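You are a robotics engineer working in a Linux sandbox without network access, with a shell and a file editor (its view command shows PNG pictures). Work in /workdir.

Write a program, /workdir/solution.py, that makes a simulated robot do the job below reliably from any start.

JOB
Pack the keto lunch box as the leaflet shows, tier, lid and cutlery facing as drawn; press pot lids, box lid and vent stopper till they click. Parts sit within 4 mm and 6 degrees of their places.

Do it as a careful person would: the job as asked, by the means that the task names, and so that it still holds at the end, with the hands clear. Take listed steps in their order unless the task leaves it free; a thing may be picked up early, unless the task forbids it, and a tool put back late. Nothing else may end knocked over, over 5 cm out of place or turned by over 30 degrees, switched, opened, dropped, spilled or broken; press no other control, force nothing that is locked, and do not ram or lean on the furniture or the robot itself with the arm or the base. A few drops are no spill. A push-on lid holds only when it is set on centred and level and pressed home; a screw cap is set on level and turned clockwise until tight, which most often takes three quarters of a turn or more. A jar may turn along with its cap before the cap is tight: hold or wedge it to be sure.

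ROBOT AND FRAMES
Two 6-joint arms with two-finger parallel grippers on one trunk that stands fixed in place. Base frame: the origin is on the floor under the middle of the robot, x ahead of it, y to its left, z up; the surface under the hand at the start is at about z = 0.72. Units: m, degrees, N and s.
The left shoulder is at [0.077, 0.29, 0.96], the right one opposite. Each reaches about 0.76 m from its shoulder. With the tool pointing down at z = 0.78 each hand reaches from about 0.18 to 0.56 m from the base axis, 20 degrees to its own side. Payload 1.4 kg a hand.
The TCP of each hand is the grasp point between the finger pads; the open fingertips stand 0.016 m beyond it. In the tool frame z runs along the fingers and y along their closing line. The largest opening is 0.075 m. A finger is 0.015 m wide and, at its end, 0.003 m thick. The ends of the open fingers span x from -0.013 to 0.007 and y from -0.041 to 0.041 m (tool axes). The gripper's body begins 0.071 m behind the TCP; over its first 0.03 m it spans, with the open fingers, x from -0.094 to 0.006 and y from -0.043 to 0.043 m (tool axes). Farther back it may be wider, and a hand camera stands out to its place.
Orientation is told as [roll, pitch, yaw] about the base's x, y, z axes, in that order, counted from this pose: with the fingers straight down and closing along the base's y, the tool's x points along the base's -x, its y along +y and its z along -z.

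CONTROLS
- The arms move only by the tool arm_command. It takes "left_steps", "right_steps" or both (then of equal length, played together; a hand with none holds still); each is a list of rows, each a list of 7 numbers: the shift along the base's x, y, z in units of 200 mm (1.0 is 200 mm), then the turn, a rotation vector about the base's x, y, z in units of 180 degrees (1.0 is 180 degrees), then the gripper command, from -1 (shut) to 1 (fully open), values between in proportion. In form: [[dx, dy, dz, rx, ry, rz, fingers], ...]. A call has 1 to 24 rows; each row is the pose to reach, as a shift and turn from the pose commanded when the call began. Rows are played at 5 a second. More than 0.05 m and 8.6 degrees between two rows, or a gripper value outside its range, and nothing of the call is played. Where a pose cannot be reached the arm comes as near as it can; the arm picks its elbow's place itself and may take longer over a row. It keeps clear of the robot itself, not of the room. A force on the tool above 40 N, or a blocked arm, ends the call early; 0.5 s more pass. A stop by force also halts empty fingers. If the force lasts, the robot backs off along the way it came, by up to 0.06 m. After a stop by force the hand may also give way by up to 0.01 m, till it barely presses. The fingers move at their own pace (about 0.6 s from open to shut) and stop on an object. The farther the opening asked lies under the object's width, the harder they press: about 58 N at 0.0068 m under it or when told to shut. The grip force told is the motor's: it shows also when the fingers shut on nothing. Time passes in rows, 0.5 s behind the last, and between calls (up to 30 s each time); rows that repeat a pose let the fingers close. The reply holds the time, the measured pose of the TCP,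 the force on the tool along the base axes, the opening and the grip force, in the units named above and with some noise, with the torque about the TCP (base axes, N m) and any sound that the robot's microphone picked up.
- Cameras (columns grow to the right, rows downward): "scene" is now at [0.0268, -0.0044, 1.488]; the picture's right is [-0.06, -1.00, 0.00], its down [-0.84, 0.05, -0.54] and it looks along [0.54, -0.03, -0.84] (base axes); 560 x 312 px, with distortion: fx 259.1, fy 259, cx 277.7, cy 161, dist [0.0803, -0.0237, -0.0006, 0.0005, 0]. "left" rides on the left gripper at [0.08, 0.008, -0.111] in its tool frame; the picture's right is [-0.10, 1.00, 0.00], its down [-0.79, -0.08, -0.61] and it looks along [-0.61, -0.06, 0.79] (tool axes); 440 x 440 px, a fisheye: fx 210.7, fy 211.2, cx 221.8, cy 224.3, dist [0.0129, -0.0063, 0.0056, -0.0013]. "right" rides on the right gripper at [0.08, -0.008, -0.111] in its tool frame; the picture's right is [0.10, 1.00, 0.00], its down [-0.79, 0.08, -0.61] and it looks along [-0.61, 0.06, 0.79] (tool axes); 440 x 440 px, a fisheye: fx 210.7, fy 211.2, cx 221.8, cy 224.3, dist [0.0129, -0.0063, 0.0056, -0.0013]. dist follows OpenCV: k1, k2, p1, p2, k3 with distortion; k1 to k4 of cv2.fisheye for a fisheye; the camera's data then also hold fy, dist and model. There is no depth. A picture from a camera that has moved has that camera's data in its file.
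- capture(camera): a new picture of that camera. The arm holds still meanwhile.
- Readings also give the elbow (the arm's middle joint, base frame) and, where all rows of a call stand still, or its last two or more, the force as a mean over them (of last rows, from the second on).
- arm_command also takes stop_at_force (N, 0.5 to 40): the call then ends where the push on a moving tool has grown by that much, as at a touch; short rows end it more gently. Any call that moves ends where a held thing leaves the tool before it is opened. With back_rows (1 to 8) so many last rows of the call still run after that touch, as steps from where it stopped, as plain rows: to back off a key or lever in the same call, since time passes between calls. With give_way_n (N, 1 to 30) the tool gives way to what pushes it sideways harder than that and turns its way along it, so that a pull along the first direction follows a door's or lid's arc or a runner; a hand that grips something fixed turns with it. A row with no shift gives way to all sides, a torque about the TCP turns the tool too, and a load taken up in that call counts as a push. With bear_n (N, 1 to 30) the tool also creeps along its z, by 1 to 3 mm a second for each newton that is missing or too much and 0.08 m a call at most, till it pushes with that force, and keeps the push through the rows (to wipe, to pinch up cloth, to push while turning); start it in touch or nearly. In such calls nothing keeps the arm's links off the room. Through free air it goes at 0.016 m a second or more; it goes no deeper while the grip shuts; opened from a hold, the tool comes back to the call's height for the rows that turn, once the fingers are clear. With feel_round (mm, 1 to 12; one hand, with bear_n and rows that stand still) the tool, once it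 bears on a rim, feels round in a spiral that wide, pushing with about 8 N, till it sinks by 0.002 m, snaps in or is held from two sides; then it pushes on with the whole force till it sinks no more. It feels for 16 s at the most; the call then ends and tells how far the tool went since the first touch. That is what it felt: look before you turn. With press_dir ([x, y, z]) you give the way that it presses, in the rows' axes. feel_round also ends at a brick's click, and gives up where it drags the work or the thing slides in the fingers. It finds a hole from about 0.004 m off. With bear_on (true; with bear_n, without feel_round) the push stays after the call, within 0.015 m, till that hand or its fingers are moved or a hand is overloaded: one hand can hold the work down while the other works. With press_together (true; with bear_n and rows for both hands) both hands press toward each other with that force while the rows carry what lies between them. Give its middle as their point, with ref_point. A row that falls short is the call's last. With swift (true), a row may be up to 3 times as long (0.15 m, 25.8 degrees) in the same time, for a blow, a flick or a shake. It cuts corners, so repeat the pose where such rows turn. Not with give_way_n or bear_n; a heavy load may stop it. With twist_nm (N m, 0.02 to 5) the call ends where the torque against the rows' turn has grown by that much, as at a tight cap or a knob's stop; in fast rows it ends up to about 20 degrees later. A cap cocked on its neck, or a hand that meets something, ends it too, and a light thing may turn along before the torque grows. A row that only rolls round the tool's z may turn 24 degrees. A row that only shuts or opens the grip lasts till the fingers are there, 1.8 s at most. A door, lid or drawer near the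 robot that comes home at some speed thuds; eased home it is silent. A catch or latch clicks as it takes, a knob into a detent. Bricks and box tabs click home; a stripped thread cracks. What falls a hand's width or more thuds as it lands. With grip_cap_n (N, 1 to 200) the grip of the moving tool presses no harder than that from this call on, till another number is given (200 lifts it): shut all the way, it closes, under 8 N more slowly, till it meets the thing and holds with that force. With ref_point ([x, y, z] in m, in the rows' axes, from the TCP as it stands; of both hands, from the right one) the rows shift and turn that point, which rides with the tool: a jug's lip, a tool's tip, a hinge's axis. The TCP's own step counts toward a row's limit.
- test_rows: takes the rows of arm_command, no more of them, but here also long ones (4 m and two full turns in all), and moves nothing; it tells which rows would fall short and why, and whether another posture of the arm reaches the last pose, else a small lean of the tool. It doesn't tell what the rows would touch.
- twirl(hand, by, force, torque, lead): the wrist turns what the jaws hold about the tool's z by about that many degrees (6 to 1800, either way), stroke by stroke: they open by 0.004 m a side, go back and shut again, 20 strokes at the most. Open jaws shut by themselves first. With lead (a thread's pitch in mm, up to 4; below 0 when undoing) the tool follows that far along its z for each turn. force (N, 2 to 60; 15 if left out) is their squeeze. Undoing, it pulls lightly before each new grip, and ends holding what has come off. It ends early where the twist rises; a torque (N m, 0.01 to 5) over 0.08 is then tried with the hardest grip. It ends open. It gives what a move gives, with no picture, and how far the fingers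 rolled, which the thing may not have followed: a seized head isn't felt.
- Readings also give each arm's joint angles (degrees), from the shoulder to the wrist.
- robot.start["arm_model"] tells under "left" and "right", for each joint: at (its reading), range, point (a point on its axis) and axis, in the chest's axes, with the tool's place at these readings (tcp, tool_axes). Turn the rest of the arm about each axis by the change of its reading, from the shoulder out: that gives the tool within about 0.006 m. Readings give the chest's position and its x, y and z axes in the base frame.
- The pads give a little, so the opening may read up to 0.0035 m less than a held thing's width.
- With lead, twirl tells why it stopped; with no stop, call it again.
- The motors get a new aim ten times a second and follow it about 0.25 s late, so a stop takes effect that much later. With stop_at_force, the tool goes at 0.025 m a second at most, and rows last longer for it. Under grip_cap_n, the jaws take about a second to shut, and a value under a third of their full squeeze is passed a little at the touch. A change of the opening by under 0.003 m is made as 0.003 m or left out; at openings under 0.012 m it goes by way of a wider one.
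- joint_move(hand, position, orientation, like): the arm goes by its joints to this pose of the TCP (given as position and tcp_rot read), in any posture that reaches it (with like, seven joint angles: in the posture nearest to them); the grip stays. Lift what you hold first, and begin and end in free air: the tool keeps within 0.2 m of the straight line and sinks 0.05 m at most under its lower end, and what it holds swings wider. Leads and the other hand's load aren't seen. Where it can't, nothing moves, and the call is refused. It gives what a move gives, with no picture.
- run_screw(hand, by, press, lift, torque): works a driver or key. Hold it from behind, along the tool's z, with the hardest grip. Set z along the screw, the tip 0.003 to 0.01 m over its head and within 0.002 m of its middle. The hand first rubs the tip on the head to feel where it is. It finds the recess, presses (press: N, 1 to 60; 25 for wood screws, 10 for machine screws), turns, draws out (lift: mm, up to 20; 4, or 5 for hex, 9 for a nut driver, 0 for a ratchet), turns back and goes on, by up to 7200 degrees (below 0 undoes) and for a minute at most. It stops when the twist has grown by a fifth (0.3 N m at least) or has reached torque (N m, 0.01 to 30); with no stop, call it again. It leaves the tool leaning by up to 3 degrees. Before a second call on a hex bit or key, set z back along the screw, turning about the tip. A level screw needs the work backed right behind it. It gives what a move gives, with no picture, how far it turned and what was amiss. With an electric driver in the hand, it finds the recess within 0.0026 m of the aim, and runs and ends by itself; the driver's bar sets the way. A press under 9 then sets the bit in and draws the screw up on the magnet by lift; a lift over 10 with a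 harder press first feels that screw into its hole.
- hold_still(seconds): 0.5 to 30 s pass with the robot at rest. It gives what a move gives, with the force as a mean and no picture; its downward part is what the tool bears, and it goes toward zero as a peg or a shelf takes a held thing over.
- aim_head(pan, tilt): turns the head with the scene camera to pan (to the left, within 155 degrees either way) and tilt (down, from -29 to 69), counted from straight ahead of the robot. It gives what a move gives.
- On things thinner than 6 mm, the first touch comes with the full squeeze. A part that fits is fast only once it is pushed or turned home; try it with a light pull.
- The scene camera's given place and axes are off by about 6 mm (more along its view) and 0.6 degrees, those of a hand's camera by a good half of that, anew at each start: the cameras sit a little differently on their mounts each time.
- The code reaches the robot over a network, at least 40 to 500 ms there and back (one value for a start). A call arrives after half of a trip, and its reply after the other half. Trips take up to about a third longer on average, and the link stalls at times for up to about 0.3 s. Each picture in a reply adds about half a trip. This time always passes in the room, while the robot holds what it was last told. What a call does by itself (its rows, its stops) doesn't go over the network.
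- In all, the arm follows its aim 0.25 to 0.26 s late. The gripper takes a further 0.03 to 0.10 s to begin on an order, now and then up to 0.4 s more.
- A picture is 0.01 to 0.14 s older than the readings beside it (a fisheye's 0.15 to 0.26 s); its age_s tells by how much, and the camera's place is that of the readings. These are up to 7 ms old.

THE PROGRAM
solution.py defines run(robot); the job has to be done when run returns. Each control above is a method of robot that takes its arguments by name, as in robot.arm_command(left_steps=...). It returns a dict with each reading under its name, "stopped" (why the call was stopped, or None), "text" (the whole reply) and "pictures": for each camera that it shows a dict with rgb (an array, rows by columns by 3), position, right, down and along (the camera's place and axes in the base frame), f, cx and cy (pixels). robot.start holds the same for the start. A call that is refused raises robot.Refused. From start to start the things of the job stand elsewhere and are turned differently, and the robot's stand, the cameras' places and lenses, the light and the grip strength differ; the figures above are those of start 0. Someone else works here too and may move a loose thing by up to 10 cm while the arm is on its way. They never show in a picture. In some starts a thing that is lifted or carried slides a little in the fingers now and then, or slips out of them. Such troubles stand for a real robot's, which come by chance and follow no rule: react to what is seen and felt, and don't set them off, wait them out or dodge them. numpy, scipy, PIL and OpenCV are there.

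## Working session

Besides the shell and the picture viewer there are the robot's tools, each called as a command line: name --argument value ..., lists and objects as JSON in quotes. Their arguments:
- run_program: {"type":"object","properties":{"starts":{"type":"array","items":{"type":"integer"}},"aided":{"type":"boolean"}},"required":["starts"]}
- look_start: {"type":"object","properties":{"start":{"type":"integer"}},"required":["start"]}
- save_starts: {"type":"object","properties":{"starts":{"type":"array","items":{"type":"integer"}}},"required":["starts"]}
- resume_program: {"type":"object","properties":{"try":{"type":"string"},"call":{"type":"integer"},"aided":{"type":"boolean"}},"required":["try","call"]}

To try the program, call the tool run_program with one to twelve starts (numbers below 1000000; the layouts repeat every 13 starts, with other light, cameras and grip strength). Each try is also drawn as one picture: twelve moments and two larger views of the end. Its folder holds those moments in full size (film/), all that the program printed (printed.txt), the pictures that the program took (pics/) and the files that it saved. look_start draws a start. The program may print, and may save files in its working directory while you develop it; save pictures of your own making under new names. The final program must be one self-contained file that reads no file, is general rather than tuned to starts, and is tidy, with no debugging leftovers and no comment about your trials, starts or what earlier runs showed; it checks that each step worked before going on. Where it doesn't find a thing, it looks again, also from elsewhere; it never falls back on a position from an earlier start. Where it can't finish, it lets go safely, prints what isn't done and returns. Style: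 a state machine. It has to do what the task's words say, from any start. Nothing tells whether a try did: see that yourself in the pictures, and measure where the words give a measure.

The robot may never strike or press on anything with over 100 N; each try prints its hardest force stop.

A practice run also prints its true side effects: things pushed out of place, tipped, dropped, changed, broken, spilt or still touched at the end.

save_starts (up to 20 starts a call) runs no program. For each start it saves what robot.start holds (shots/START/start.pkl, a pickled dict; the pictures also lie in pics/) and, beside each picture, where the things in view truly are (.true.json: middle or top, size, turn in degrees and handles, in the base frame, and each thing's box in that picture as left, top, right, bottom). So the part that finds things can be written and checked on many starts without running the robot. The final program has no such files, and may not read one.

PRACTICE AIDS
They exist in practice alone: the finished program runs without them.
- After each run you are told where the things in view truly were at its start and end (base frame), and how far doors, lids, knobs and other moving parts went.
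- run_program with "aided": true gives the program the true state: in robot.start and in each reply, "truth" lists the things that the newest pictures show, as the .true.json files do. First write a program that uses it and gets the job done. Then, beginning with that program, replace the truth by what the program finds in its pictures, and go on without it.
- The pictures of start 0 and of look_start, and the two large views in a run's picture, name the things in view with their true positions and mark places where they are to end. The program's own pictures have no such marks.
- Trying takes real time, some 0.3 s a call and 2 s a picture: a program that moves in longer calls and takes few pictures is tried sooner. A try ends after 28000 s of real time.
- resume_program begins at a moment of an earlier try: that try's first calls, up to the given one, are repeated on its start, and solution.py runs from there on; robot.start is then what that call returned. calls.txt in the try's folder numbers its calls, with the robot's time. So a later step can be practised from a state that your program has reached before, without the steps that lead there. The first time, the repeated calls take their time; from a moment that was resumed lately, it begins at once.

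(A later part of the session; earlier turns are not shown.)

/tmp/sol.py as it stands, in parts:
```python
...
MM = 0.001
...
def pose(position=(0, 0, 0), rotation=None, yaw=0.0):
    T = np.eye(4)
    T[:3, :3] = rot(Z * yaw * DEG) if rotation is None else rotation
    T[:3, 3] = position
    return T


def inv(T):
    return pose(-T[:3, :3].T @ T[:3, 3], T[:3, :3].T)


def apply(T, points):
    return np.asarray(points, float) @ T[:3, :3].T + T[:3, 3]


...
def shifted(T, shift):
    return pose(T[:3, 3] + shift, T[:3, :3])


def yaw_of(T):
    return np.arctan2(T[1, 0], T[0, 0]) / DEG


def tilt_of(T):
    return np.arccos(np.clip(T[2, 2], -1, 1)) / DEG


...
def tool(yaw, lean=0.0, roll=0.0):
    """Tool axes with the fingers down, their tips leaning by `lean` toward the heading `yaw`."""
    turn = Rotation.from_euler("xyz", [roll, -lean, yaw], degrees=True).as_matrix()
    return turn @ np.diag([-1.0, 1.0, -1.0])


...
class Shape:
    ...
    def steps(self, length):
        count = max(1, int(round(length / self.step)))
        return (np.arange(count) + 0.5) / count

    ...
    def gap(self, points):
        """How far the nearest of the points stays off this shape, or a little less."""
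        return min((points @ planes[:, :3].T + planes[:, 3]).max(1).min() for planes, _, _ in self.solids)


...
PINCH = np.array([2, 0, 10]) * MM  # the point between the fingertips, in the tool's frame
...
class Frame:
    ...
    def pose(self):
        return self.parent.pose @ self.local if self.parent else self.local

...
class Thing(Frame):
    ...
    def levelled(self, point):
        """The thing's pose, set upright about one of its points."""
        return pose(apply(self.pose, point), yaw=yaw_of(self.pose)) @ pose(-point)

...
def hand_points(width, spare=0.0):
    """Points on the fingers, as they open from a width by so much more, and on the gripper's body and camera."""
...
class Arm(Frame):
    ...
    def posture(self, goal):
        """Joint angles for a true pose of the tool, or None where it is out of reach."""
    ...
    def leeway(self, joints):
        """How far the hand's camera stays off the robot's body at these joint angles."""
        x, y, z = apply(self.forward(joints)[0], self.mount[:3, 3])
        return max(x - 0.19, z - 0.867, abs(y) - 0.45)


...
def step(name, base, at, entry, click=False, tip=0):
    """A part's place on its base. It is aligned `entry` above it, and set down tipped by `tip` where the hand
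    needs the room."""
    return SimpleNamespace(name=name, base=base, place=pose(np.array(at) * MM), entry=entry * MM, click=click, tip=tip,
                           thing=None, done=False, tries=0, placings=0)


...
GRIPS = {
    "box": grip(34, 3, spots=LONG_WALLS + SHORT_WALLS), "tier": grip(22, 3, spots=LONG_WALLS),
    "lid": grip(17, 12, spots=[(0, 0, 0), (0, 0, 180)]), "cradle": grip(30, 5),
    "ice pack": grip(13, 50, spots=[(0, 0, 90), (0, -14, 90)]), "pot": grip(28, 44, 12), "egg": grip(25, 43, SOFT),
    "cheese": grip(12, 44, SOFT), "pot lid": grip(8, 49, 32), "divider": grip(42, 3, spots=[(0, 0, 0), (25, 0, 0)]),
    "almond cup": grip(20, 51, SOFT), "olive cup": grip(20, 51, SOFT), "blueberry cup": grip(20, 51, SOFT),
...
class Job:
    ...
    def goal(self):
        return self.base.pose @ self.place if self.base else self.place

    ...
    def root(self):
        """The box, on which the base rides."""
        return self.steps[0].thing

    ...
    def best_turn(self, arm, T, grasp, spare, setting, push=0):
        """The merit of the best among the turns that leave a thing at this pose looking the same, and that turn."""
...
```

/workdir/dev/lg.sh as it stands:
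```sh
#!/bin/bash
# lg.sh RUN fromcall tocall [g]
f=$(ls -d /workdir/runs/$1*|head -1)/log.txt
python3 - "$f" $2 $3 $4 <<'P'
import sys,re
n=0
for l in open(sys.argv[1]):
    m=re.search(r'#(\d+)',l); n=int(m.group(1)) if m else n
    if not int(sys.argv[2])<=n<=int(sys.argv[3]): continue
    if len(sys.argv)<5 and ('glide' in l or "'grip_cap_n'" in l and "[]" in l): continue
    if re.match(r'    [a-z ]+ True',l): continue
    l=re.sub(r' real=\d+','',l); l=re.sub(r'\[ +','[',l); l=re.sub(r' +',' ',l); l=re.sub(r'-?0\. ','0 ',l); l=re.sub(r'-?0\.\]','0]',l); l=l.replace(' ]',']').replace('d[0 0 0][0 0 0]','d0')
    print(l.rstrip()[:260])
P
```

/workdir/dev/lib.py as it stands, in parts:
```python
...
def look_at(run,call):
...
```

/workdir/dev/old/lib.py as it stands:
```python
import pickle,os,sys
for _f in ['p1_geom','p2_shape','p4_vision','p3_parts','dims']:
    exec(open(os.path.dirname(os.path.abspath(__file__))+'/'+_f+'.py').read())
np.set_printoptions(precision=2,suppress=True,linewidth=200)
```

```bash
cd /workdir/dev; ./lg.sh 024_start48 66 82 g; echo; ./lg.sh 024_start47 416 428 g; echo;  ./lg.sh 024_start44 378 446 g
```

```text
 look #66 cam[0.5 -0.7 0.1] | box 118 0.87 d[0.2 -0.2 0][0 0 0] | cradle 133 0.77 d[0 -1. 0][0.1 0 -0.1] | err[-9.6 -2. 0.4] tilt 0.2/0 | off[0.1 0 0][0.1 0 -0.1] lift 0.1 Fz -3.5 w 14.9
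 look #68 cam[0.4 -0.2 0.1] | box 113 0.83 d[0.1 0.1 0][0 0 0] | cradle 120 0.71 d[0.1 0.1 -0.1][0.1 0 0.1] | err[-9.5 -2.2 0.3] tilt 0.2/0 | off[0.2 0 -0.1][0.2 -0.1 0] lift 0.2 Fz 0.3 w 14.9
 errors 1:0.04
 truth [0.323, -0.376, 0.748] [0.724, 0.772] -90.0 0
next_step 2 cradle #68 t=230
plan 2 ice pack #68 t=230
 grasp right lean 8 yaw -90 -> -0 [449.3 -454.2 750.8] [313.6 -458. 747.4]
approach 2 ice pack #68 t=230
 look #70 cam[0.3 -1.1 0.3] | ice pack 94 0.87 d[0 -0.1 0][0 0 0] | err[-8.7 -3.7 -0.4] tilt 0.5/0
pick 2 ice pack #70 t=235
 glide #71 miss [0.4 -1. -0.1][0 -0.1 -0.2] bias [0 0 0][0 0 0] F [0.5, 0.0, 0.1]
 look #72 cam[-0.3 -0.4 -0.1] | ice pack 94 0.06 d[0.1 0 0][0 0 0] | err[-38.7 -46.7 -0.4] tilt 0.5/0
next_step 2 ice pack #72 t=241
plan 2 ice pack #72 t=241
 grasp right lean 8 yaw -90 -> -0 [449.4 -454.4 750.8] [313.8 -458.2 747.4]
approach 2 ice pack #72 t=241
 look #74 cam[0.6 0.1 -0.1] | ice pack 94 0.04 d[0.1 -0.1 0][0 0 0] | err[-38.6 -46.8 -0.4] tilt 0.5/0
next_step 2 ice pack #74 t=245
plan 2 ice pack #74 t=245
 grasp right lean 8 yaw -89 -> -180 [479.4 -411. 750.2] [281.4 60 743.2]
next_step 2 ice pack #74 t=245
seek 2 ice pack #74 t=245
 look #76 cam[0.1 -0.6 0]
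next_step 2 ice pack #76 t=252
plan 2 ice pack #76 t=252
 grasp right lean 8 yaw -89 -> -180 [480.2 -410.6 750.1] [281.4 60 743.2]
next_step 2 ice pack #76 t=252
seek 2 ice pack #76 t=252
 look #78 cam[-0.1 -0.3 0]
next_step 2 ice pack #78 t=255
plan 2 ice pack #78 t=255
 grasp right lean 8 yaw -89 -> -180 [480.3 -410.8 750.1] [281.4 60 743.2]
next_step 2 ice pack #78 t=255
seek 2 ice pack #78 t=255
 look #80 cam[0 0.3 -0.1]
next_step 2 ice pack #80 t=259
plan 2 ice pack #80 t=259
 grasp right lean 8 yaw -89 -> -180 [480.3 -411. 750.2] [281.4 60 743.2]
next_step 2 ice pack #80 t=259
give_up 2 ice pack #80 t=259
SKIPPED 2
next_step 3 ice pack #80 t=259
plan 3 pot #80 t=259
 grasp right lean -8 yaw -90 -> -120 [534. -408.4 766.1] [348.8 -301.6 762.2]
approach 3 pot #80 t=259
 look #82 cam[-1.3 0.2 -1.6] | pot 71 0.89 d[0.3 -0.1 -0.1][0 0 0] | err[-8.5 -3.2 0.4] tilt 0.6/0
pick 3 pot #82 t=271

 look #416 cam[-0.1 0.6 0.1] | box 170 0.82 d[0.3 0 0][0 0 0.1] | divider 96 0.88 d[0 0.2 0][0.1 0 -0.2] | err[-5.4 -2.6 0.8] tilt 0.3/0 | off[-0.1 0.7 0][0.1 0 0] lift 0.0 Fz -3.1 w 14.9
 look #418 cam[-0.1 0.6 -0.2] | box 118 0.89 d[0.5 -0.3 -0.3][0.1 0 0.1] | cradle 62 0.69 d0 | ice pack 57 0.66 d0 | cheese 12 0.65 d0 | cheese 53 0.86 d0 | divider 90 0.73 d[-0.6 0 0][0 0 0] | err[-6.4 -3.1 0.5] tilt 0.2/0 | off[-0.7 0.6 0][0.1 0 -0.1] lift 0
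 errors 1:0.34 2:0.32 7:0.14 8:0.37 11:0.23
 truth [0.294, -0.335, 0.754] [0.724, 0.784] -180.0 0
next_step 12 divider #418 t=1368
plan 12 divider #418 t=1368
 grasp right lean 12 yaw 91 -> 0 [478.7 25.9 779.9] [313.5 -418. 776.6]
next_step 12 divider #418 t=1368
seek 12 divider #418 t=1368
 look #421 cam[0.4 0 0.2]
next_step 12 divider #421 t=1379
plan 12 divider #421 t=1379
 grasp right lean 12 yaw 90 -> 0 [479.1 25.7 779.7] [313.5 -417.7 776.6]
next_step 12 divider #421 t=1379
seek 12 divider #421 t=1379
 look #423 cam[0 -0.2 0.4]
next_step 12 divider #423 t=1384
plan 12 divider #423 t=1384
 grasp right lean 12 yaw 90 -> 0 [478.9 25.6 780.3] [313.4 -417.6 776.6]
next_step 12 divider #423 t=1384
seek 12 divider #423 t=1384
 look #425 cam[-0.1 0.3 0.2]
next_step 12 divider #425 t=1388
plan 12 divider #425 t=1388
 grasp right lean 12 yaw 90 -> 0 [478.8 25.8 780.2] [313.4 -417.5 776.6]
next_step 12 divider #425 t=1388
seek 12 divider #425 t=1388
 look #427 cam[-0.1 0.1 0]
next_step 12 divider #427 t=1393
plan 12 divider #427 t=1393
 grasp right lean 12 yaw 90 -> 0 [479. 25.9 780.2] [313.4 -417.4 776.6]
next_step 12 divider #427 t=1393
give_up 12 divider #427 t=1393
SKIPPED 12
next_step 13 divider #427 t=1393
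plan 13 tier #427 t=1393
 grasp left lean 8 yaw -2 -> -90 [535.3 275.1 760.2] [342.5 39.4 752.2]
approach 13 tier #428 t=1406

 look #378 cam[-0.1 0.5 -0.2] | box 130 0.80 d[0.2 0.1 0][0 0 0] | cradle 44 0.52 d0 | ice pack 41 0.72 d0 | cheese 18 0.89 d0 | cheese 15 0.86 d0 | pot lid 58 0.92 d[0.3 -0.1 -0.3][0 0 0] | off[0.6 0 -0.3][0 0.1 0] lift -0.2 Fz -0.4 w 54.5
 errors 1:0.09 2:0.22 7:0.20 8:0.30 10:0.14
next_step 11 pot lid #378 t=1134
plan 11 divider #378 t=1134
 grasp right lean 8 yaw 90 -> -0 [438.8 -1. 780.1] [331.4 -340.8 777.1]
approach 11 divider #378 t=1134
 look #381 cam[-0.7 0.4 -0.3] | divider 113 0.89 d[0.7 0.4 0][-0.1 0 0] | err[-7. -2.9 0] tilt 1.6/3
pick 11 divider #381 t=1145
 glide #382 miss [0.1 0 -0.2][0.2 0.1 -0.1] bias [0 0 0][0 0 0] F [-4.3, -2.5, -0.6]
 look #383 cam[-1.6 0.9 -0.1] | divider 113 0.72 d[0.3 0.5 0][-0.1 0 0] | err[-7.5 -2.5 0] tilt 1.6/3
 glide #384 miss [0.3 0.6 1.4][-0.1 0 0] bias [0.1 0 -0.1][0.1 0 -0.1] F [7.3, 5.6, -0.9]
 #385 {'grip_cap_n': 200} [] w 0.0023 g 53.9 F [-1.8, -2.6, 1.2]
 look #386 cam[-0.1 -0.5 0.1] | err[-8.1 -2.5 0.2] tilt 0.5/1
 glide #387 miss [2.6 1.6 7.5][0.7 -0.7 0.2] bias [0.2 0.3 0.6][0.1 0 -0.1] F [2.2, 1.6, -1.6]
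carry 11 divider #387 t=1164
 look #389 cam[-0.1 -0.6 0.2] | divider 55 0.92 d[-0.3 -0.3 0.1][-0.4 0.1 -0.1] | err[-7.6 -2.3 0.4] tilt 2.2/2 | off[95.1 331.1 83.7][0.1 2.3 89.9] lift 85.2 Fz -2.4 w 2.3
 look #391 cam[-0.6 1.1 -0.3] | box 194 0.82 d[0 0.1 0][0 0 0] | divider 55 0.79 d[-0.2 -0.3 0][-0.2 0 0] | err[-7.5 -2.9 0.9] tilt 0.8/3 | off[-2.9 4.2 91.][0.2 0.6 1.] lift 91.9 Fz -0.2 w 2.3
 glide #392 miss [0.3 -0.1 0.1][0 -0.3 0.3] bias [0.2 0.3 0.6][0.1 0 -0.1] F [-0.3, 0.3, -0.8]
align 11 divider #392 t=1178
 glide #393 miss [0.4 0.6 0.1][0 -0.3 -0.1] bias [0.4 0.3 0.6][0.1 -0.1 0.1] F [-0.1, 0.4, -0.3]
 look #394 cam[0.3 -0.4 0.2] | box 194 0.82 d[0.2 0.2 0][0 0 0] | divider 55 0.68 d[0 -0.1 0][-0.1 -0.1 0] | err[-7.5 -4.1 0.9] tilt 0.2/3 | off[-0.6 -0.9 80][-0.1 0 -0.1] lift 80.1 Fz -0.3 w 2.3
lower 11 divider #394 t=1184
 glide #395 miss [-0.7 -0.3 -1.2][-0.1 0.1 0] bias [0.6 0.6 0.7][0.1 -0.2 0] F [-1.1, 0.2, -0.3]
 glide #396 miss [-3. -0.4 -6.6][0 0.9 -0.1] bias [0.6 0.6 0.7][0.1 -0.2 0] F [-2.6, 0.1, 4.0]
 look #397 cam[-0.1 0.1 0] | box 188 0.82 d[0.2 -0.1 0][0 0 0] | divider 55 0.72 d[0 -0.1 0][-0.1 0 0] | err[-7.7 -3.7 0.6] tilt 0.9/4 | off[3.8 0.8 62.7][0 -1.1 0.1] lift 64.0 Fz 4.0 w 2.3
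 rub #398 2 N miss [-3.7 0.4 -0.2][0.5 0.8 0.2] F [0.0, -0.3, 1.2]
 glide #399 miss [-4.4 1. -11.1][0.4 1.4 0.3] bias [0.6 0.6 0.7][0.1 -0.2 0] F [-1.8, -1.0, 7.0]
 look #400 cam[-0.2 -0.1 -0.1] | box 188 0.84 d[0.2 0 0][0 0 0] | divider 55 0.74 d[0.1 -0.1 0][-0.1 -0.1 0] | err[-7.4 -3.7 0.9] tilt 1.5/5 | off[5.4 -1.3 62.][-0.5 -1.5 -0.3] lift 64.0 Fz 7.0 w 2.3
retry 11 divider #400 t=1208
 glide #401 miss [1.2 -0.4 1.3][0 -0.4 -0.2] bias [0.6 0.6 0.7][0.1 -0.2 0] F [0.4, -0.5, -1.5]
align 11 divider #401 t=1214
 glide #402 miss [0.9 -0.4 -0.4][0 -0.1 0.1] bias [0.6 0.6 0.7][0.1 -0.2 0] F [-2.0, -0.1, -0.8]
 look #403 cam[-0.1 0.4 0.2] | box 195 0.81 d[0.1 0 0][0 0 0] | divider 55 0.75 d[0.1 0 0][0 -0.1 0] | err[-8.1 -3.7 1.5] tilt 0.1/3 | off[-1. 1. 80.6][0 -0.1 0] lift 80.7 Fz -0.8 w 2.3
 glide #404 miss [-1.1 -0.5 0.3][-0.1 0 0.1] bias [1. 0.4 0.5][0.1 -0.3 0.1] F [1.1, 0.6, -0.8]
 glide #405 miss [0.7 -0.7 0.1][0 -0.1 0] bias [0.5 0.1 0.7][0.1 -0.3 0.1] F [-1.7, 0.3, -1.5]
 look #406 cam[-0.1 -0.1 0] | box 195 0.80 d0 | divider 55 0.74 d[0.1 0 0][0 -0.1 0] | err[-7.9 -4.1 0.9] tilt 0.1/3 | off[-0.9 0.7 80][0.1 -0.1 -0.1] lift 80.1 Fz -1.5 w 2.3
lower 11 divider #406 t=1232
 glide #407 miss [-1.2 0.3 -1.9][0.1 0.5 0] bias [0.8 -0.3 0.7][0.1 -0.3 0.1] F [2.5, -0.5, 0.2]
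 glide #408 miss [-3.5 0.8 -6.6][0.1 1.2 -0.1] bias [0.8 -0.3 0.7][0.1 -0.3 0.1] F [-2.4, 0.6, 3.8]
 look #409 cam[0.2 0.7 0.1] | box 185 0.82 d[0.1 -0.1 0][0 0 0] | divider 55 0.67 d[0 0 0][0 -0.1 0] | err[-8. -4.8 0.7] tilt 1.1/4 | off[4.7 0.2 62.8][0.1 -1.2 0.2] lift 64.4 Fz 3.8 w 2.3
 rub #410 2 N miss [-4.3 1.7 -0.5][0.2 1. 0] F [-0.9, 0.1, 2.3]
 glide #411 miss [-5.3 0.6 -11.][0.2 1.4 -0.4] bias [0.8 -0.3 0.7][0.1 -0.3 0.1] F [-3.5, 0.5, 5.7]
 look #412 cam[-0.1 -0.5 0.1] | box 176 0.83 d[0.1 0 0][0 0 0] | divider 55 0.81 d[0.1 0 0][0 -0.1 0] | err[-7.4 -4.1 1.3] tilt 1.5/5 | off[6.5 -1.1 62.4][-0.1 -1.6 0.2] lift 64.5 Fz 5.7 w 2.3
retry 11 divider #412 t=1257
 glide #413 miss [2.5 0.3 2.6][0 -0.7 0] bias [0.8 -0.3 0.7][0.1 -0.3 0.1] F [0.2, 0.8, -1.9]
align 11 divider #413 t=1263
 glide #414 miss [0.5 -0.3 0.1][-0.1 0 0.1] bias [0.8 -0.3 0.7][0.1 -0.3 0.1] F [-1.5, 0.5, -0.1]
 look #415 cam[-0.1 0.1 -0.1] | box 195 0.81 d[0.1 0 0][0 0 0] | divider 55 0.79 d[0.2 0 0][0 -0.1 0] | err[-7.7 -4.5 0.8] tilt 0.1/3 | off[-0.6 0.6 79.8][0.1 -0.1 -0.1] lift 80.0 Fz -0.1 w 2.3
lower 11 divider #415 t=1269
 glide #416 miss [-1.5 0.4 -0.7][0.1 0.3 0.1] bias [1.1 -0.4 0.7][0 -0.3 0.2] F [0.3, 0.1, -0.1]
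 glide #417 miss [-4.6 0.4 -7.4][0 1. -0.4] bias [1.1 -0.4 0.7][0 -0.3 0.2] F [-0.5, 0.6, 3.8]
 look #418 cam[-0.2 0.1 -0.1] | box 176 0.82 d[0.1 0 0][0 0 0] | divider 55 0.76 d[0.1 0 0][0 -0.1 0] | err[-8.4 -4.2 1.1] tilt 1.1/4 | off[5.4 0 63.2][0.1 -1.2 0.3] lift 64.8 Fz 3.8 w 2.3
 rub #419 2 N miss [-3.2 2.4 -0.8][0.7 0.6 0] F [-1.5, 0.4, 1.8]
 glide #420 miss [-5. 2. -10.5][0.5 1.4 0] bias [1.1 -0.4 0.7][0 -0.3 0.2] F [-0.7, 0.7, 6.3]
 look #421 cam[-0.1 0 0.3] | box 176 0.84 d[0.1 0 0][0 0 0] | divider 55 0.77 d[0 0 0][0 -0.1 0] | err[-7.9 -4.3 0.9] tilt 1.4/4 | off[6. -2.3 62.9][-0.5 -1.5 -0.1] lift 64.9 Fz 6.3 w 2.3
retry 11 divider #421 t=1294
 glide #422 miss [0.9 0.2 1.9][0.1 -0.3 -0.1] bias [1.1 -0.4 0.7][0 -0.3 0.2] F [0.5, -0.5, -1.3]
align 11 divider #422 t=1300
 glide #423 miss [0.9 -0.2 -0.3][0 -0.1 -0.5] bias [1.1 -0.4 0.7][0 -0.3 0.2] F [-2.3, 0.2, -0.3]
 glide #424 miss [-1.2 0.8 0.1][0 0.1 0.2] bias [1.5 -0.5 0.6][0 -0.4 -0.1] F [1.3, -0.1, -0.9]
 glide #425 miss [0.6 -0.2 -0.1][0.1 -0.2 0] bias [0.9 -0.1 0.6][0 -0.3 0] F [0.2, 0.9, -0.1]
 look #426 cam[-0.3 -0.3 0.1] | box 191 0.79 d0 | divider 55 0.84 d[0.1 0 0][0 -0.1 0] | err[-8.2 -4.2 1.2] tilt 0.2/3 | off[-1.1 -0.1 80.3][-0.1 0 -0.1] lift 80.3 Fz -0.1 w 2.3
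lower 11 divider #426 t=1316
 glide #427 miss [-1.3 -0.2 -1.][0.1 0.4 -0.1] bias [1.2 -0.2 0.5][0.1 -0.5 0] F [-2.5, 0.1, 0.2]
 glide #428 miss [-4.4 0.1 -6.9][0 1.2 0.1] bias [1.2 -0.2 0.5][0.1 -0.5 0] F [-2.3, 1.1, 4.5]
 look #429 cam[-0.3 0.5 0.1] | box 177 0.82 d[0.1 0 0][0 0 0] | divider 55 0.75 d[0.1 0 0][0 -0.1 0] | err[-7.7 -4.7 1.2] tilt 1.2/4 | off[5.1 0.6 63.2][0.1 -1.4 -0.1] lift 65.0 Fz 4.5 w 2.3
 rub #430 2 N miss [-4.7 1.4 -0.4][0.4 1.2 0.2] F [0.1, 0.2, 1.9]
 glide #431 miss [-5.2 0.7 -10.8][0.3 1.6 0.3] bias [1.2 -0.2 0.5][0.1 -0.5 0] F [-4.6, 0.8, 6.5]
 look #432 cam[-0.1 0.3 0] | box 176 0.82 d0 | divider 55 0.80 d[0.1 0 0][0 -0.1 0] | err[-8.6 -4.7 0.5] tilt 1.7/4 | off[6.6 -0.4 62.5][-0.1 -1.8 -0.2] lift 64.9 Fz 6.5 w 2.3
release 11 divider #432 t=1340
 glide #435 miss [1.2 -0.1 2.9][0.2 -0.8 0.1] bias [0 0 0][0 0 0] F [-1.5, -0.3, -1.7]
check 11 divider #436 t=1350
 look #437 cam[0 -0.1 0.2] | box 186 0.82 d[-0.1 0.7 0][0 0 0] | divider 88 0.60 d[-0.1 -0.3 0][-0.1 0 0.4] | err[-10.7 -4.4 -32.1] tilt 0.1/31 | off[5.9 -0.2 0][-0.1 0 0.2] lift 0.0 Fz -2.2 w 15.2
 look #439 cam[0 0.2 0] | box 123 0.82 d[0.4 -0.4 -0.1][0.1 -0.2 -0.1] | cradle 66 0.64 d0 | ice pack 53 0.76 d0 | cheese 13 0.69 d0 | cheese 56 0.88 d0 | divider 49 0.43 d[9.3 -16.2 0][-0.9 -0.1 -11.7] | err[-1.8 -20.5 -32.2] tilt 1.1/31 | off[15.3 -16.4 0][-
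 look #441 cam[0.3 -0.7 0.3] | box 108 0.85 d[-0.3 -0.2 0][0 0.1 0] | cradle 95 0.87 d0 | ice pack 73 0.69 d0 | cheese 56 0.91 d0 | cheese 56 0.68 d0 | divider 49 0.03 d[0 -0.1 0][-0.1 0 0] | err[-1.9 -33.3 -29.1] tilt 1.1/42 | off[15.3 -16.5 0][-1.1 -0.1 -11.
 errors 1:0.08 2:0.34 7:0.16 8:0.26 11:5.52
 truth [0.347, -0.324, 0.784] [0.723, 0.845] -176.0 42
next_step 11 divider #441 t=1362
plan 11 divider #441 t=1362
 grasp right lean 36 yaw -11 -> -0 [341. -356.1 776.1] [325.6 -341.3 776.2]
approach 11 divider #441 t=1362
 look #443 cam[0.6 -0.4 0.2] | divider 48 0.03 d[-0.1 -0.1 0][0 0 0] | err[-1.8 -33.3 -29.1] tilt 1.2/42
next_step 11 divider #443 t=1369
plan 11 divider #443 t=1369
 grasp right lean 4 yaw 1 -> -0 [433.6 -307.2 780.3] [331.4 -341.2 777.]
approach 11 divider #443 t=1369
 look #445 cam[-0.1 -0.4 0.2] | divider 80 0.03 d[0.2 0 0][0 0 0] | err[93.5 14.9 -20.8] tilt 0.3/63
next_step 11 divider #445 t=1375
seek 11 divider #445 t=1375
```

```bash
cd /workdir/dev; cat lib.py; cat zz.py; python3 -c "
import cv2,numpy as np
a=[cv2.imread('../runs/024_start48/o0076.jpg'),cv2.imread('../runs/024_start44/o0394.jpg')]
cv2.imwrite('../v/a.png',np.hstack(a))"
```

```text
import pickle,os,sys,glob,time,json
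for _f in sorted(glob.glob(os.environ.get('SRC','/workdir/src')+'/[0-8]*.py')): exec(compile(open(_f).read(),_f,'exec'))
np.set_printoptions(precision=2,suppress=True,linewidth=200)
def draw(pic,rim,s=2):
    im=cv2.resize(pic.rgb[...,::-1].clip(0,255).astype(np.uint8),None,fx=s,fy=s,interpolation=cv2.INTER_CUBIC)
    for p,w in zip(rim.pixel,getattr(rim,'share',np.ones(len(rim.pixel)))): cv2.circle(im,tuple(int(v) for v in ((p+.5)*s-.5)*16),12,(0,255,0) if w>.5 else (0,0,255),-1,cv2.LINE_AA,4)
    return im
def montage(ims,n,name='a'):
    ims=list(ims)+[ims[0]*0]*(-len(ims)%n); cv2.imwrite(f'/workdir/v/{name}.png',np.vstack([np.hstack(ims[i:i+n]) for i in range(0,len(ims),n)]))
NAMES={'upper tier':'tier','dip pot':'pot','hard boiled egg':'egg','waxed cheese round':'cheese','lunch fork':'fork','lunch spoon':'spoon','egg cradle':'cradle'}
def truth_list(things):
    return [(NAMES.get(t['name'],t['name']),pose([*t['centre'][:2],t['foot_top_z'][0]],yaw=t['yaw'])) for t in things]
def true_world(i):
    O=[]
    for f in sorted(glob.glob(f'/workdir/shots/{i%13}/pics/*.true.json')):
        for n,T in truth_list(json.load(open(f))['things']):
            if not any(n==m and norm(T[:3,3]-U[:3,3])<.01 for m,U in O): O.append((n,T))
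    d=dict(O); R=d['cradle']@pose([-.474,.28,0]); Tt=d['tier']
    return O+[('box',pose([.6053,-.0498,.72],yaw=-90)),('lid',Tt@pose([0,.1886,0])),('pot lid',R@pose([.6365,-.394,0])),('pot lid',R@pose([.6365,-.47,0])),('stopper',pose([.4645,-.1403,.728])),
      ('right tray',R@pose([.5543,-.4,-.008])),('middle tray',pose([.435,-.0506,.72])),('left tray',Tt@pose([0,.094,-.008]))]
def load_pics(d):
    out=[]
    for f in sorted(glob.glob(f'/workdir/runs/{d}/pics/*.png'),key=lambda f:(int(os.path.basename(f).split('_')[0]),f)):
        if not os.path.exists(f[:-3]+'json'): continue
        j=json.load(open(f[:-3]+'json')); j['rgb']=cv2.imread(f)[...,::-1]; b=os.path.basename(f)[:-4].split('_'); j['call']=int(b[0]); j['cam']=b[1]; out.append(j)
    return out
def start_of(i):
    class Rb: start=pickle.load(open(f'/workdir/shots/{i}/start.pkl','rb'))
    return Rb
def replay(run,i,extra=None):
    """EKF over a recorded tour; gives views with per-picture refitted poses of the things in the camera's frame"""
    B=Belief(); arms={h:Arm(B,start_of(i),h) for h in('left','right')}; things=[]
    for a in arms.values(): a.limits[2,0]=0.05
    for n,T in true_world(i):
        if 'tray' in n: continue
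        t=Thing(B,n,SHAPES[n]); s=spread(3,.3,.1,1) if n in('box','lid','pot lid','stopper') else spread(.4,.3,.1,.3)
        if n=='divider': s=np.array([.001,.002,.0003,.06,.002,.01])
        t.put(None,T,s); things.append(t)
    views=[]; pics=load_pics(run); light={}
    for p in pics:
        if p['cam']=='scene': continue
        light.setdefault(p['cam'],Picture(p).table_light())
    for p in pics:
        if p['cam']=='scene': continue
        a=arms[p['cam']]; pic=Picture(p,light[p['cam']]); T=pic.camera@inv(a.mount)
        e=a.errors.copy(); a.errors=e*0; q=a.posture(T); a.errors=e
        if q is None: q=a.inverse(T,a.joints)[0]
        a.wanted=q; a.arrive(T,q)
        before=a.camera.pose
        B.observe(pic,a.camera,things+a.fingers)
        views.append(dict(p=p,pic=pic,cam=p['cam'],call=p['call'],C=a.camera.pose,tool=a.pose,rim=B.rim,jump=untwist(inv(before)@a.camera.pose),
                          seen={k:(t.shown,round(t.match,2)) for k,t in enumerate(things) if t.shown>=10},rel=[inv(a.camera.pose)@t.pose for t in things]))
    return B,arms,things,views
def ortho(v,k,area,z,s=6,axes=(0,1,2)):
    T=v['rel'][k]; x=np.arange(area[0],area[1],1/s); y=np.arange(area[3],area[2],-1/s)
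    P=np.zeros((len(y),len(x),3)); P[...,axes[0]]=x; P[...,axes[1]]=y[:,None]; P[...,axes[2]]=z
    Q=apply(T,P*MM); px=v['pic'].project(Q); im=v['pic'].sample(px); ok=v['pic'].shows(px)&(Q[...,2]>0)
    return im*ok[...,None]
def grid(im,area,s=6,step=10,gain=1.0):
    im=np.ascontiguousarray((im*gain)[...,::-1].clip(0,255).astype(np.uint8)); o=im.copy()
    for x in range(int(np.ceil(area[0]/step))*step,int(area[1])+1,step):
        u=int((x-area[0])*s); cv2.line(o,(u,0),(u,im.shape[0]),(255,255,255),1); cv2.putText(im,str(x),(u+2,10),0,.35,(0,255,255))
    for y in range(int(np.ceil(area[2]/step))*step,int(area[3])+1,step):
        u=int((area[3]-y)*s); cv2.line(o,(0,u),(im.shape[1],u),(255,255,255),1); cv2.putText(im,str(y),(2,u-2),0,.35,(0,255,255))
    return cv2.addWeighted(im,.85,o,.15,0)
def load_views():
    V=pickle.load(open('/workdir/dev/views.pkl','rb'))
    for v in V: v['pic']=Picture(v['p'],v['light'])
    return V
def best_views(V,name,point,n,normal=Z,minmatch=.6,hide=True):
    R=[]
    for v in V:
        for k,nm in enumerate(v['names']):
            if nm!=name or v['match'][k]<minmatch: continue
            Q=apply(v['rel'][k],np.array(point)*MM); eye=inv(v['rel'][k])[:3,3]
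            if not v['pic'].shows(v['pic'].project(Q)) or Q[2]<0: continue
            if hide and any(SHAPES[m].hides(inv(T)[:3,3],apply(inv(T),Q[None]),-.001)[0] for m,T in zip(v['names'],v['rel'])): continue
            R.append((dot(unit(eye-np.array(point)*MM),normal)/norm(Q)**2,v,k))
    R.sort(key=lambda r:-r[0]); return [(v,k) for _,v,k in R[:n]]
class Tape:
    class Refused(Exception): pass
    def __init__(s,run): s.start,s.tape=pickle.load(open(f'/workdir/runs/{run}/tape.pkl','rb')); s.n=0
    def __getattr__(s,name):
        def call(**k):
            while s.tape[s.n][0]!=name:
                if name=='arm_command': return s.last
                s.n+=1
            s.n+=1; r=s.tape[s.n-1][2]
            if name=='arm_command': s.last=r
            return r
        return call
OFFLINE=True; OPT={}
_h=open('/workdir/dev/hook.py').read(); exec(_h[_h.index('import io,zlib'):_h.index('_cap=Bench')])
class Spy: pass
_L={}
def look_at(run,call):
    d=glob.glob(f'/workdir/runs/{run}*')[0]; r=loads(open(d+f'/l{call:04d}.pkl','rb').read()); b=r[0].bench
    for t in b.things: t.props=getattr(t,'props',[])
    cam=next((s for s,a in b.arms.items() if a.camera is b.camera),'scene')
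    if (d,cam) not in _L and os.path.exists(f'{d}/pics/000_{cam}.png'):
        j=json.load(open(f'{d}/pics/000_{cam}.json')); j['rgb']=cv2.imread(f'{d}/pics/000_{cam}.png')[...,::-1]; _L[d,cam]=Picture(j).table_light()
    if (d,cam) in _L: p=b.picture; p.light=_L[d,cam]; p.rgb=np.minimum(p.raw/np.float32(p.light),np.float32(255/np.max(p.light)))
    return r
from lib import *
# zz.py RUN:CALL:u:v:half ... raw zoom with believed outline (small dots)
ims=[]
for a in sys.argv[1:]:
    run,c,*r=a.split(':'); J,state,truth=look_at(run,int(c)); b=J.bench; t=J.thing; T=b.known
    rim=b.picture.outlines([x.shape for x in T+b.fingers],[inv(b.camera.pose)@x.pose for x in T+b.fingers],range(len(T)))
    if len(r)==3: u,v,h=map(int,r)
    else: h=int(r[0]); u,v=b.picture.project(apply(inv(b.camera.pose)@t.pose,t.shape.middle)).astype(int).clip(h,439-h)
    s=400/(2*h); im=255*(b.picture.rgb/255*1.15).clip(0,1)**.8
    im=cv2.resize(im[v-h:v+h,u-h:u+h,::-1].astype(np.uint8),(400,400),interpolation=cv2.INTER_CUBIC)
    for p in rim.pixel: cv2.circle(im,tuple(int(x*16) for x in (p-[u-h,v-h]+.5)*s-.5),14,(0,255,0),-1,cv2.LINE_AA,4)
    cv2.putText(im,f'{run[-2:]} {c} {state}',(5,20),0,.6,(255,255,255)); ims.append(im)
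montage(ims,min(3,len(ims)))
```

View /workdir/v/a.png

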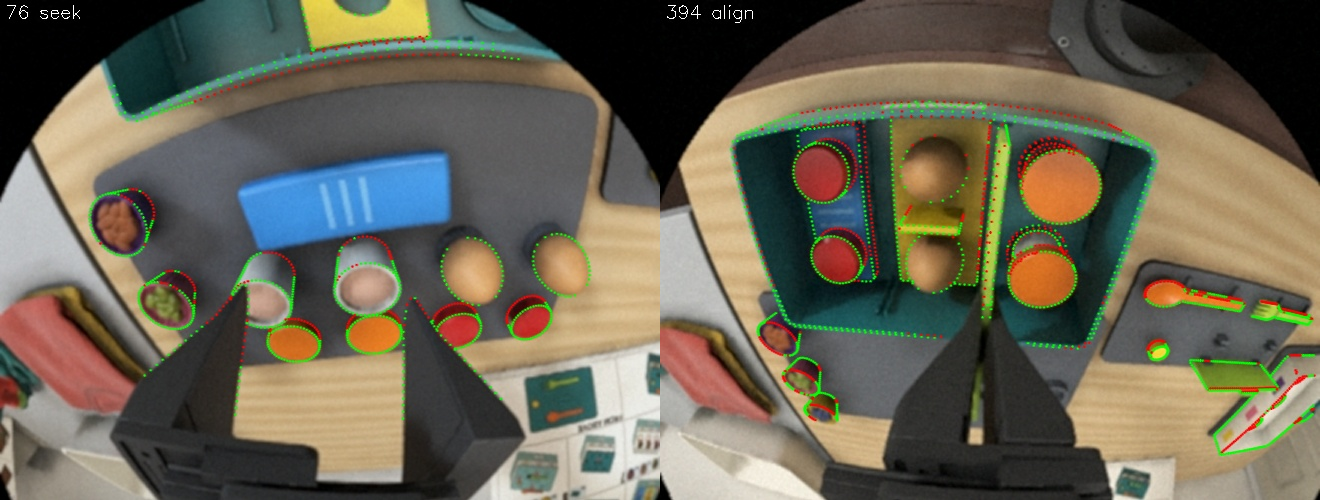

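```bash
cd /workdir/dev; cat plans.py; cat > t47.py <<'E'
from lib import *
J,st,tr=look_at('024_start47',427)
t=J.thing; arm=J.bench.arms['right']; print(t.name,t.known,t.position,yaw_of(t.pose),tilt_of(t.pose), J.root.position)
J.relaying=False; J.base,J.place=J.steps[0].thing,J.step.place
hold=GRIPS[t.name]
for x,y,h in hold.spots:
  for lean in range(-8,49,4):
    pinch=np.array([x*MM,y*MM,hold.height]); grasp=pose(pinch,tool(h,lean))@pose(-PINCH)
    pick=J.best_turn(arm,t.levelled(pinch),grasp,.007,J.fetching); put=J.best_turn(arm,J.goal,grasp,hold.release-hold.width,J.setting)
    out=[]
    hand=hand_points(hold.width,hold.release-hold.width)
    for turn in (0,180):
        own=J.goal@pose(yaw=turn); T=own@grasp; pts=apply(T,np.vstack(hand)); q=arm.posture(T)
        gaps={o.name:round(o.shape.gap(apply(inv(o.pose),pts))*1e3,1) for o in J.bench.known if o is not t and o.shape.gap(apply(inv(o.pose),pts))<.002}
        out.append((gaps,None if q is None else round(arm.leeway(q),3),arm.posture(shifted(T,.06*Z)) is None))
    print(x,lean,pick,put,out)
E
timeout 200 python3 t47.py
```

```text
"""planner only: python3 plans.py x y layouts..."""
from mock import *
Job.STATION=np.array([float(sys.argv[1]),float(sys.argv[2])])
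only=eval(os.environ.get('ONLY','range(21)'))
for i in map(int,sys.argv[3:]):
    J=make(i); out=[]; J.state=''; J.use=lambda s:setattr(J,'arm',J.bench.arms[s])
    while J.done<21:
        J.next_step(); t=J.thing
        if J.done not in only and J.done>0:
            t.put(J.steps[J.step.base].thing,J.step.place,np.zeros(6)); skip(J); continue
        if J.plan()!=J.approach: out.append(f'{J.done} NO PLAN'); t.known=True; t.put(J.steps[J.step.base].thing,J.step.place,np.zeros(6)); skip(J); continue
        T=t.pose@J.grasp; U=J.setting(J.goal)@J.grasp; a=J.arm; w=GRIPS[t.name].width
        r=[J.bench.room(apply(P,np.vstack(hand_points(w,s))),[t])*1e3 for P,s in((T,J.spare),(U,GRIPS[t.name].release-w))]
        lim=[np.minimum(q-a.limits[:,0],a.limits[:,1]-q).min()/DEG for q in(a.posture(T),a.posture(U))]
        out.append('%d%s%s l%.0f h%.0f r%.0f/%.0f j%.0f/%.0f b%.0f'%(J.done,t.name[:3],'>'*J.relaying+'L'*(a.side=='left'),np.degrees(np.arcsin(dot(T[:3,2],unit(-T[:3,0]*[1,1,0])))),wrap(yaw_of(U)+180),*r,*lim,a.leeway(a.posture(U))*1e3))
        t.put(J.base,J.place,np.zeros(6))
        if not J.relaying or J.step.tries>3: skip(J)
    print(i,(J.root.position[:2]*1e3).round(),' | '.join(out))
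divider False [0.48 0.   0.73] 90.02979167558523 1.87795390221803 [ 0.29 -0.38  0.72]
0 -8 None (np.float64(16.60595100866929), 0) [({}, np.float64(0.044), False), ({}, None, True)]
0 -4 None (np.float64(16.568338391769842), 0) [({}, np.float64(0.035), False), ({}, None, True)]
0 0 None (np.float64(16.331788466960425), 0) [({}, np.float64(0.026), False), ({}, None, True)]
0 4 None (np.float64(15.660121424244233), 0) [({}, np.float64(0.018), False), ({}, None, True)]
0 8 None None [({}, np.float64(0.011), False), ({}, None, True)]
0 12 None None [({}, np.float64(0.003), False), ({}, None, True)]
0 16 None None [({}, np.float64(-0.003), False), ({}, None, True)]
0 20 (np.float64(16.22233146388233), 0) None [({}, np.float64(-0.009), False), ({}, None, True)]
0 24 (np.float64(16.212316825016753), 0) None [({}, np.float64(-0.015), False), ({}, None, True)]
0 28 (np.float64(16.105302137961957), 0) None [({}, np.float64(-0.018), False), ({}, None, True)]
0 32 (np.float64(15.980965391062433), 0) None [({}, np.float64(-0.018), False), ({}, None, True)]
0 36 (np.float64(15.853664827941262), 0) None [({}, np.float64(-0.018), False), ({}, None, True)]
0 40 (np.float64(15.727045300915462), 0) None [({}, np.float64(-0.018), False), ({}, None, True)]
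0 44 (np.float64(15.602085981862112), 0) None [({}, np.float64(-0.017), False), ({}, None, True)]
0 48 (np.float64(15.455572002657677), 0) None [({}, None, False), ({}, None, True)]
25 -8 None (np.float64(6.974222184809683), 0) [({'box': np.float64(0.7)}, np.float64(0.069), False), ({'box': np.float64(0.7)}, None, True)]
25 -4 None (np.float64(14.275096115934623), 0) [({}, np.float64(0.06), False), ({}, None, True)]
25 0 None (np.float64(16.009792687037493), 0) [({}, np.float64(0.051), False), ({}, None, True)]
25 4 None (np.float64(16.580012147064814), 0) [({}, np.float64(0.043), False), ({}, None, True)]
25 8 None (np.float64(16.467020998316148), 0) [({}, np.float64(0.036), False), ({}, None, True)]
25 12 None (np.float64(16.299171585094633), 0) [({}, np.float64(0.028), False), ({}, None, True)]
25 16 None (np.float64(15.903987854577283), 0) [({}, np.float64(0.022), False), ({}, None, True)]
25 20 None (np.float64(15.132901623017915), 0) [({}, np.float64(0.016), False), ({}, None, True)]
25 24 (np.float64(16.046923543129047), 0) None [({}, np.float64(0.01), False), ({}, None, True)]
25 28 (np.float64(16.132278086512557), 0) None [({}, np.float64(0.005), False), ({}, None, True)]
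25 32 (np.float64(16.044185338189436), 0) None [({}, np.float64(0.0), False), ({}, None, True)]
25 36 (np.float64(15.925030977305028), 0) None [({}, np.float64(-0.004), False), ({}, None, True)]
25 40 (np.float64(15.808093620019537), 0) None [({}, np.float64(-0.007), False), ({}, None, True)]
25 44 (np.float64(15.684626769931517), 0) None [({}, np.float64(-0.01), False), ({}, None, True)]
25 48 (np.float64(15.459638598357241), 0) None [({}, np.float64(-0.012), False), ({}, None, True)]
```

```bash
cd /workdir/dev; ./lg.sh 024_start38 151 178 g | cut -c1-330; for s in 38 39 40 41 42 43 44 46 47 48 49; do echo -n "$s: "; awk '/^(approach|pick|carry|align|lower|check) [56] egg/{on=1; printf "%s", substr($1,1,1)" "} /^next_step/{on=0} on&&/tilt/{match($0,/tilt [0-9.]+\/[0-9]+/); s=substr($0,RSTART,RLENGTH); sub(/.*\//,"",s); printf "%s ", s} /^plan 6/{printf " | "}' ../runs/024_start$s/log.txt; echo; done
```

```text
 look #152 cam[0.4 0.1 0.4] | egg 30 0.92 d0 | err[-5.8 -2. -0.3] tilt 0.1/0
pick 5 egg #152 t=453
 glide #153 miss [-0.1 0.7 -0.7][0 0 0.1] bias [0 0 0][0 0 0] F [1.7, 0.3, 0.2]
 look #154 cam[0.2 -0.5 0] | egg 34 0.92 d0 | err[-5.8 -2. -0.3] tilt 0.1/0
 glide #155 miss [1.9 1.5 2.5][0 -0.4 0.2] bias [0 0.4 -0.3][0 0 0] F [6.4, -0.3, -1.9]
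 glide #156 miss [0 0.3 -0.2][-0.1 -0.1 0] bias [0.9 1.1 0.9][0 -0.2 0.1] F [-3.0, 0.9, 0.1]
 #157 {'grip_cap_n': 5} [] w 0.0418 g 8.2 F [0.3, -0.4, -0.3]
 #158 {'grip_cap_n': 5} [] w 0.0418 g 7.2 F [0.3, -0.4, -0.3]
 look #159 cam[0.2 -0.3 0.2] | err[-5.5 -2.2 -0.5] tilt 0.2/0
 glide #160 miss [3.7 -1.5 8.6][0 -1. -0.1] bias [0.9 1.3 0.8][0 -0.3 0.1] F [-2.9, -0.4, -1.2]
carry 5 egg #160 t=480
 look #162 cam[-0.1 -1. -0.2] | egg 30 0.86 d0 | err[-5.8 -2.4 -1.3] tilt 2.3/2 | off[189.7 54.6 76.][0 2.3 0.8] lift 76.9 Fz -2.5 w 41.8
 look #164 cam[0.3 0.6 0.3] | box 126 0.79 d[0.1 0 0][0 0 0] | egg 30 0.78 d0 | err[-6.4 -2.5 0.1] tilt 1.1/1 | off[0.4 0.8 88.5][-0.3 1.1 0] lift 88.9 Fz -1.0 w 41.8
 glide #165 miss [1. -0.6 0.6][0.2 -0.2 -0.2] bias [0.9 1.3 0.8][0 -0.3 0.1] F [0.7, 0.1, -1.0]
align 5 egg #165 t=491
 glide #166 miss [0.6 -0.6 -0.4][0 0 -0.1] bias [1.4 1. 1.1][0.1 -0.4 0] F [0.6, -0.2, -0.3]
 look #167 cam[0.1 0.5 -0.1] | box 102 0.80 d0 | egg 19 0.79 d0 | err[-5.8 -2.2 -0.1] tilt 0.2/0 | off[-0.5 1.2 10.3][0.1 0 0] lift 10.3 Fz -0.3 w 41.8
lower 5 egg #167 t=497
 glide #168 miss [-1. -1.1 -0.7][0 0.2 -0.3] bias [1.7 0.7 0.9][0.1 -0.4 0] F [1.0, -1.5, 1.4]
 glide #169 miss [1. -0.3 1.9][0 -0.2 -0.2] bias [1.2 0.1 0.9][0.1 -0.4 0] F [0.1, 0.1, -2.0]
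 glide #170 miss [0.2 -0.3 -1.2][-0.1 0.2 0] bias [1.2 0.1 0.9][0.1 -0.4 0] F [-1.1, -0.2, 1.4]
 look #171 cam[0.3 -0.7 0] | box 93 0.83 d[-0.1 0 0][0 0 0] | egg 14 0.75 d0 | err[-6.2 -1.7 -0.1] tilt 0.3/0 | off[0.2 -0.4 1.2][0 -0.2 -0.2] lift 1.3 Fz 1.4 w 41.8
release 5 egg #171 t=514
 glide #174 miss [3. 0.1 3.5][0 -0.8 -0.2] bias [0 0 0][0 0 0] F [-1.2, -0.3, -1.6]
check 5 egg #175 t=523
 look #176 cam[0.3 0.9 0.2] | box 151 0.85 d[0.3 0 0][0 0 0] | egg 25 0.90 d[0.8 1.7 0][0 0 0] | err[-7.6 -2.7 0.7] tilt 0.1/9 | off[0.7 0.8 0][0 0 -0.2] lift 0.1 Fz -2.4 w 48.7
 look #178 cam[-0.2 0.2 0.1] | box 117 0.89 d[0.1 0 0][0 0 0] | cradle 110 0.82 d0 | ice pack 85 0.87 d[-0.1 0 -0.1][0 -0.1 0] | egg 16 0.81 d[0.3 0.1 0][0 0 0] | err[-7.3 -2.7 0.7] tilt 0.1/9 | off[1. 1. 0][0 0 -0.2] lift 0.1 Fz 0.2 w 48.7
 errors 1:0.29 2:0.21 5:0.34
 truth [0.372, -0.374, 0.753] [0.721, 0.786] -93.0 9
next_step 6 egg #178 t=528
plan 6 egg #178 t=528
 grasp right lean -4 yaw -100 -> -1 [561.7 -253.3 764.8] [294.4 -376.6 760.6]
approach 6 egg #178 t=528
38: a 0 p 0 0 c 2 1 a 0 l 0 c 9 9  | a 0 p 0 0 c 2 1 a 0 l 1 c 0 0 
39: a 0 p 0 0 c 3 1 a 0 l 0 c 0 0  | a 0 p 0 0 c 2 1 a 0 l 0 c 0 0 
40: a 0 p 0 0 c 2 1 a 0 l 0 c 8 8  | a 0 p 0 0 c 2 1 a 0 l 1 c 1 1 
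41: a 0 p 0 0 c 2 0 a 1 l 0 c 0 0  | a 0 p 0 0 c 2 0 a 0 l 0 c 0 0 0 
42: a 0 p 0 0 c 2 1 a 0 l 0 c 1 1  | a 0 p 0 0 c 2 1 a 0 l 0 c 1 1 
43: a 0 p 0 0 c 3 2 a 0 l 0 c 6 6  | a 0 p 0 0 c 1 1 a 0 l 0 c 0 0 
44: a 0 p 0 0 c 2 1 a 0 l 0 c 0 0  | a 0 p 0 0 c 2 1 a 0 l 1 c 1 1 
46: a 0 p 0 0 c 2 1 a 0 l 0 c 3 3 3  | a 0 p 0 0 c 2 1 a 0 l 0 c 0 0 0 
47: a 0 p 0 0 c 3 1 a 0 l 0 c 0 0 0  | a 0 p 0 0 c 2 1 a 1 l 0 c 0 0 
48: a 0 p 0 0 c 2 1 a 0 l 0 c 3 3  | a 0 p 0 0 c 2 1 a 0 l 0 c 0 0 
49: a 0 p 0 0 c 2 1 a 0 l 0 c 1 1 1  | a 0 p 0 0 c 1 1 a 0 l 0 c 1 1 
```

```bash
cd /workdir/dev; timeout 100 python3 zz.py 024_start44:389:228:110:36 024_start44:394:228:110:36 024_start44:397:228:110:36 024_start43:394:228:110:36 024_start42:379:228:110:36 024_start42:409:228:110:36 2>&1 | tail -3; ls ../runs/024_start43/l03[89]* ../runs/024_start42/l03[78]*  ../runs/024_start42/l04[01]* | xargs -n1 basename | tr '\n' ' '
```

```text
    d=glob.glob(f'/workdir/runs/{run}*')[0]; r=loads(open(d+f'/l{call:04d}.pkl','rb').read()); b=r[0].bench
                                                     ~~~~^^^^^^^^^^^^^^^^^^^^^^^^^^^^
FileNotFoundError: [Errno 2] No such file or directory: '/workdir/runs/024_start42/l0379.pkl'
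l0372.pkl l0375.pkl l0377.pkl l0380.pkl l0387.pkl l0402.pkl l0405.pkl l0407.pkl l0411.pkl l0418.pkl l0381.pkl l0383.pkl l0386.pkl l0389.pkl l0391.pkl l0394.pkl 
```

```bash
cd /workdir/dev; timeout 100 python3 zz.py 024_start44:389:228:110:36 024_start44:394:228:110:36 024_start44:397:228:110:36 024_start43:394:228:110:36 024_start42:380:228:110:36 024_start42:411:228:110:36 2>&1 | tail -3
```

```text
(no output)
```

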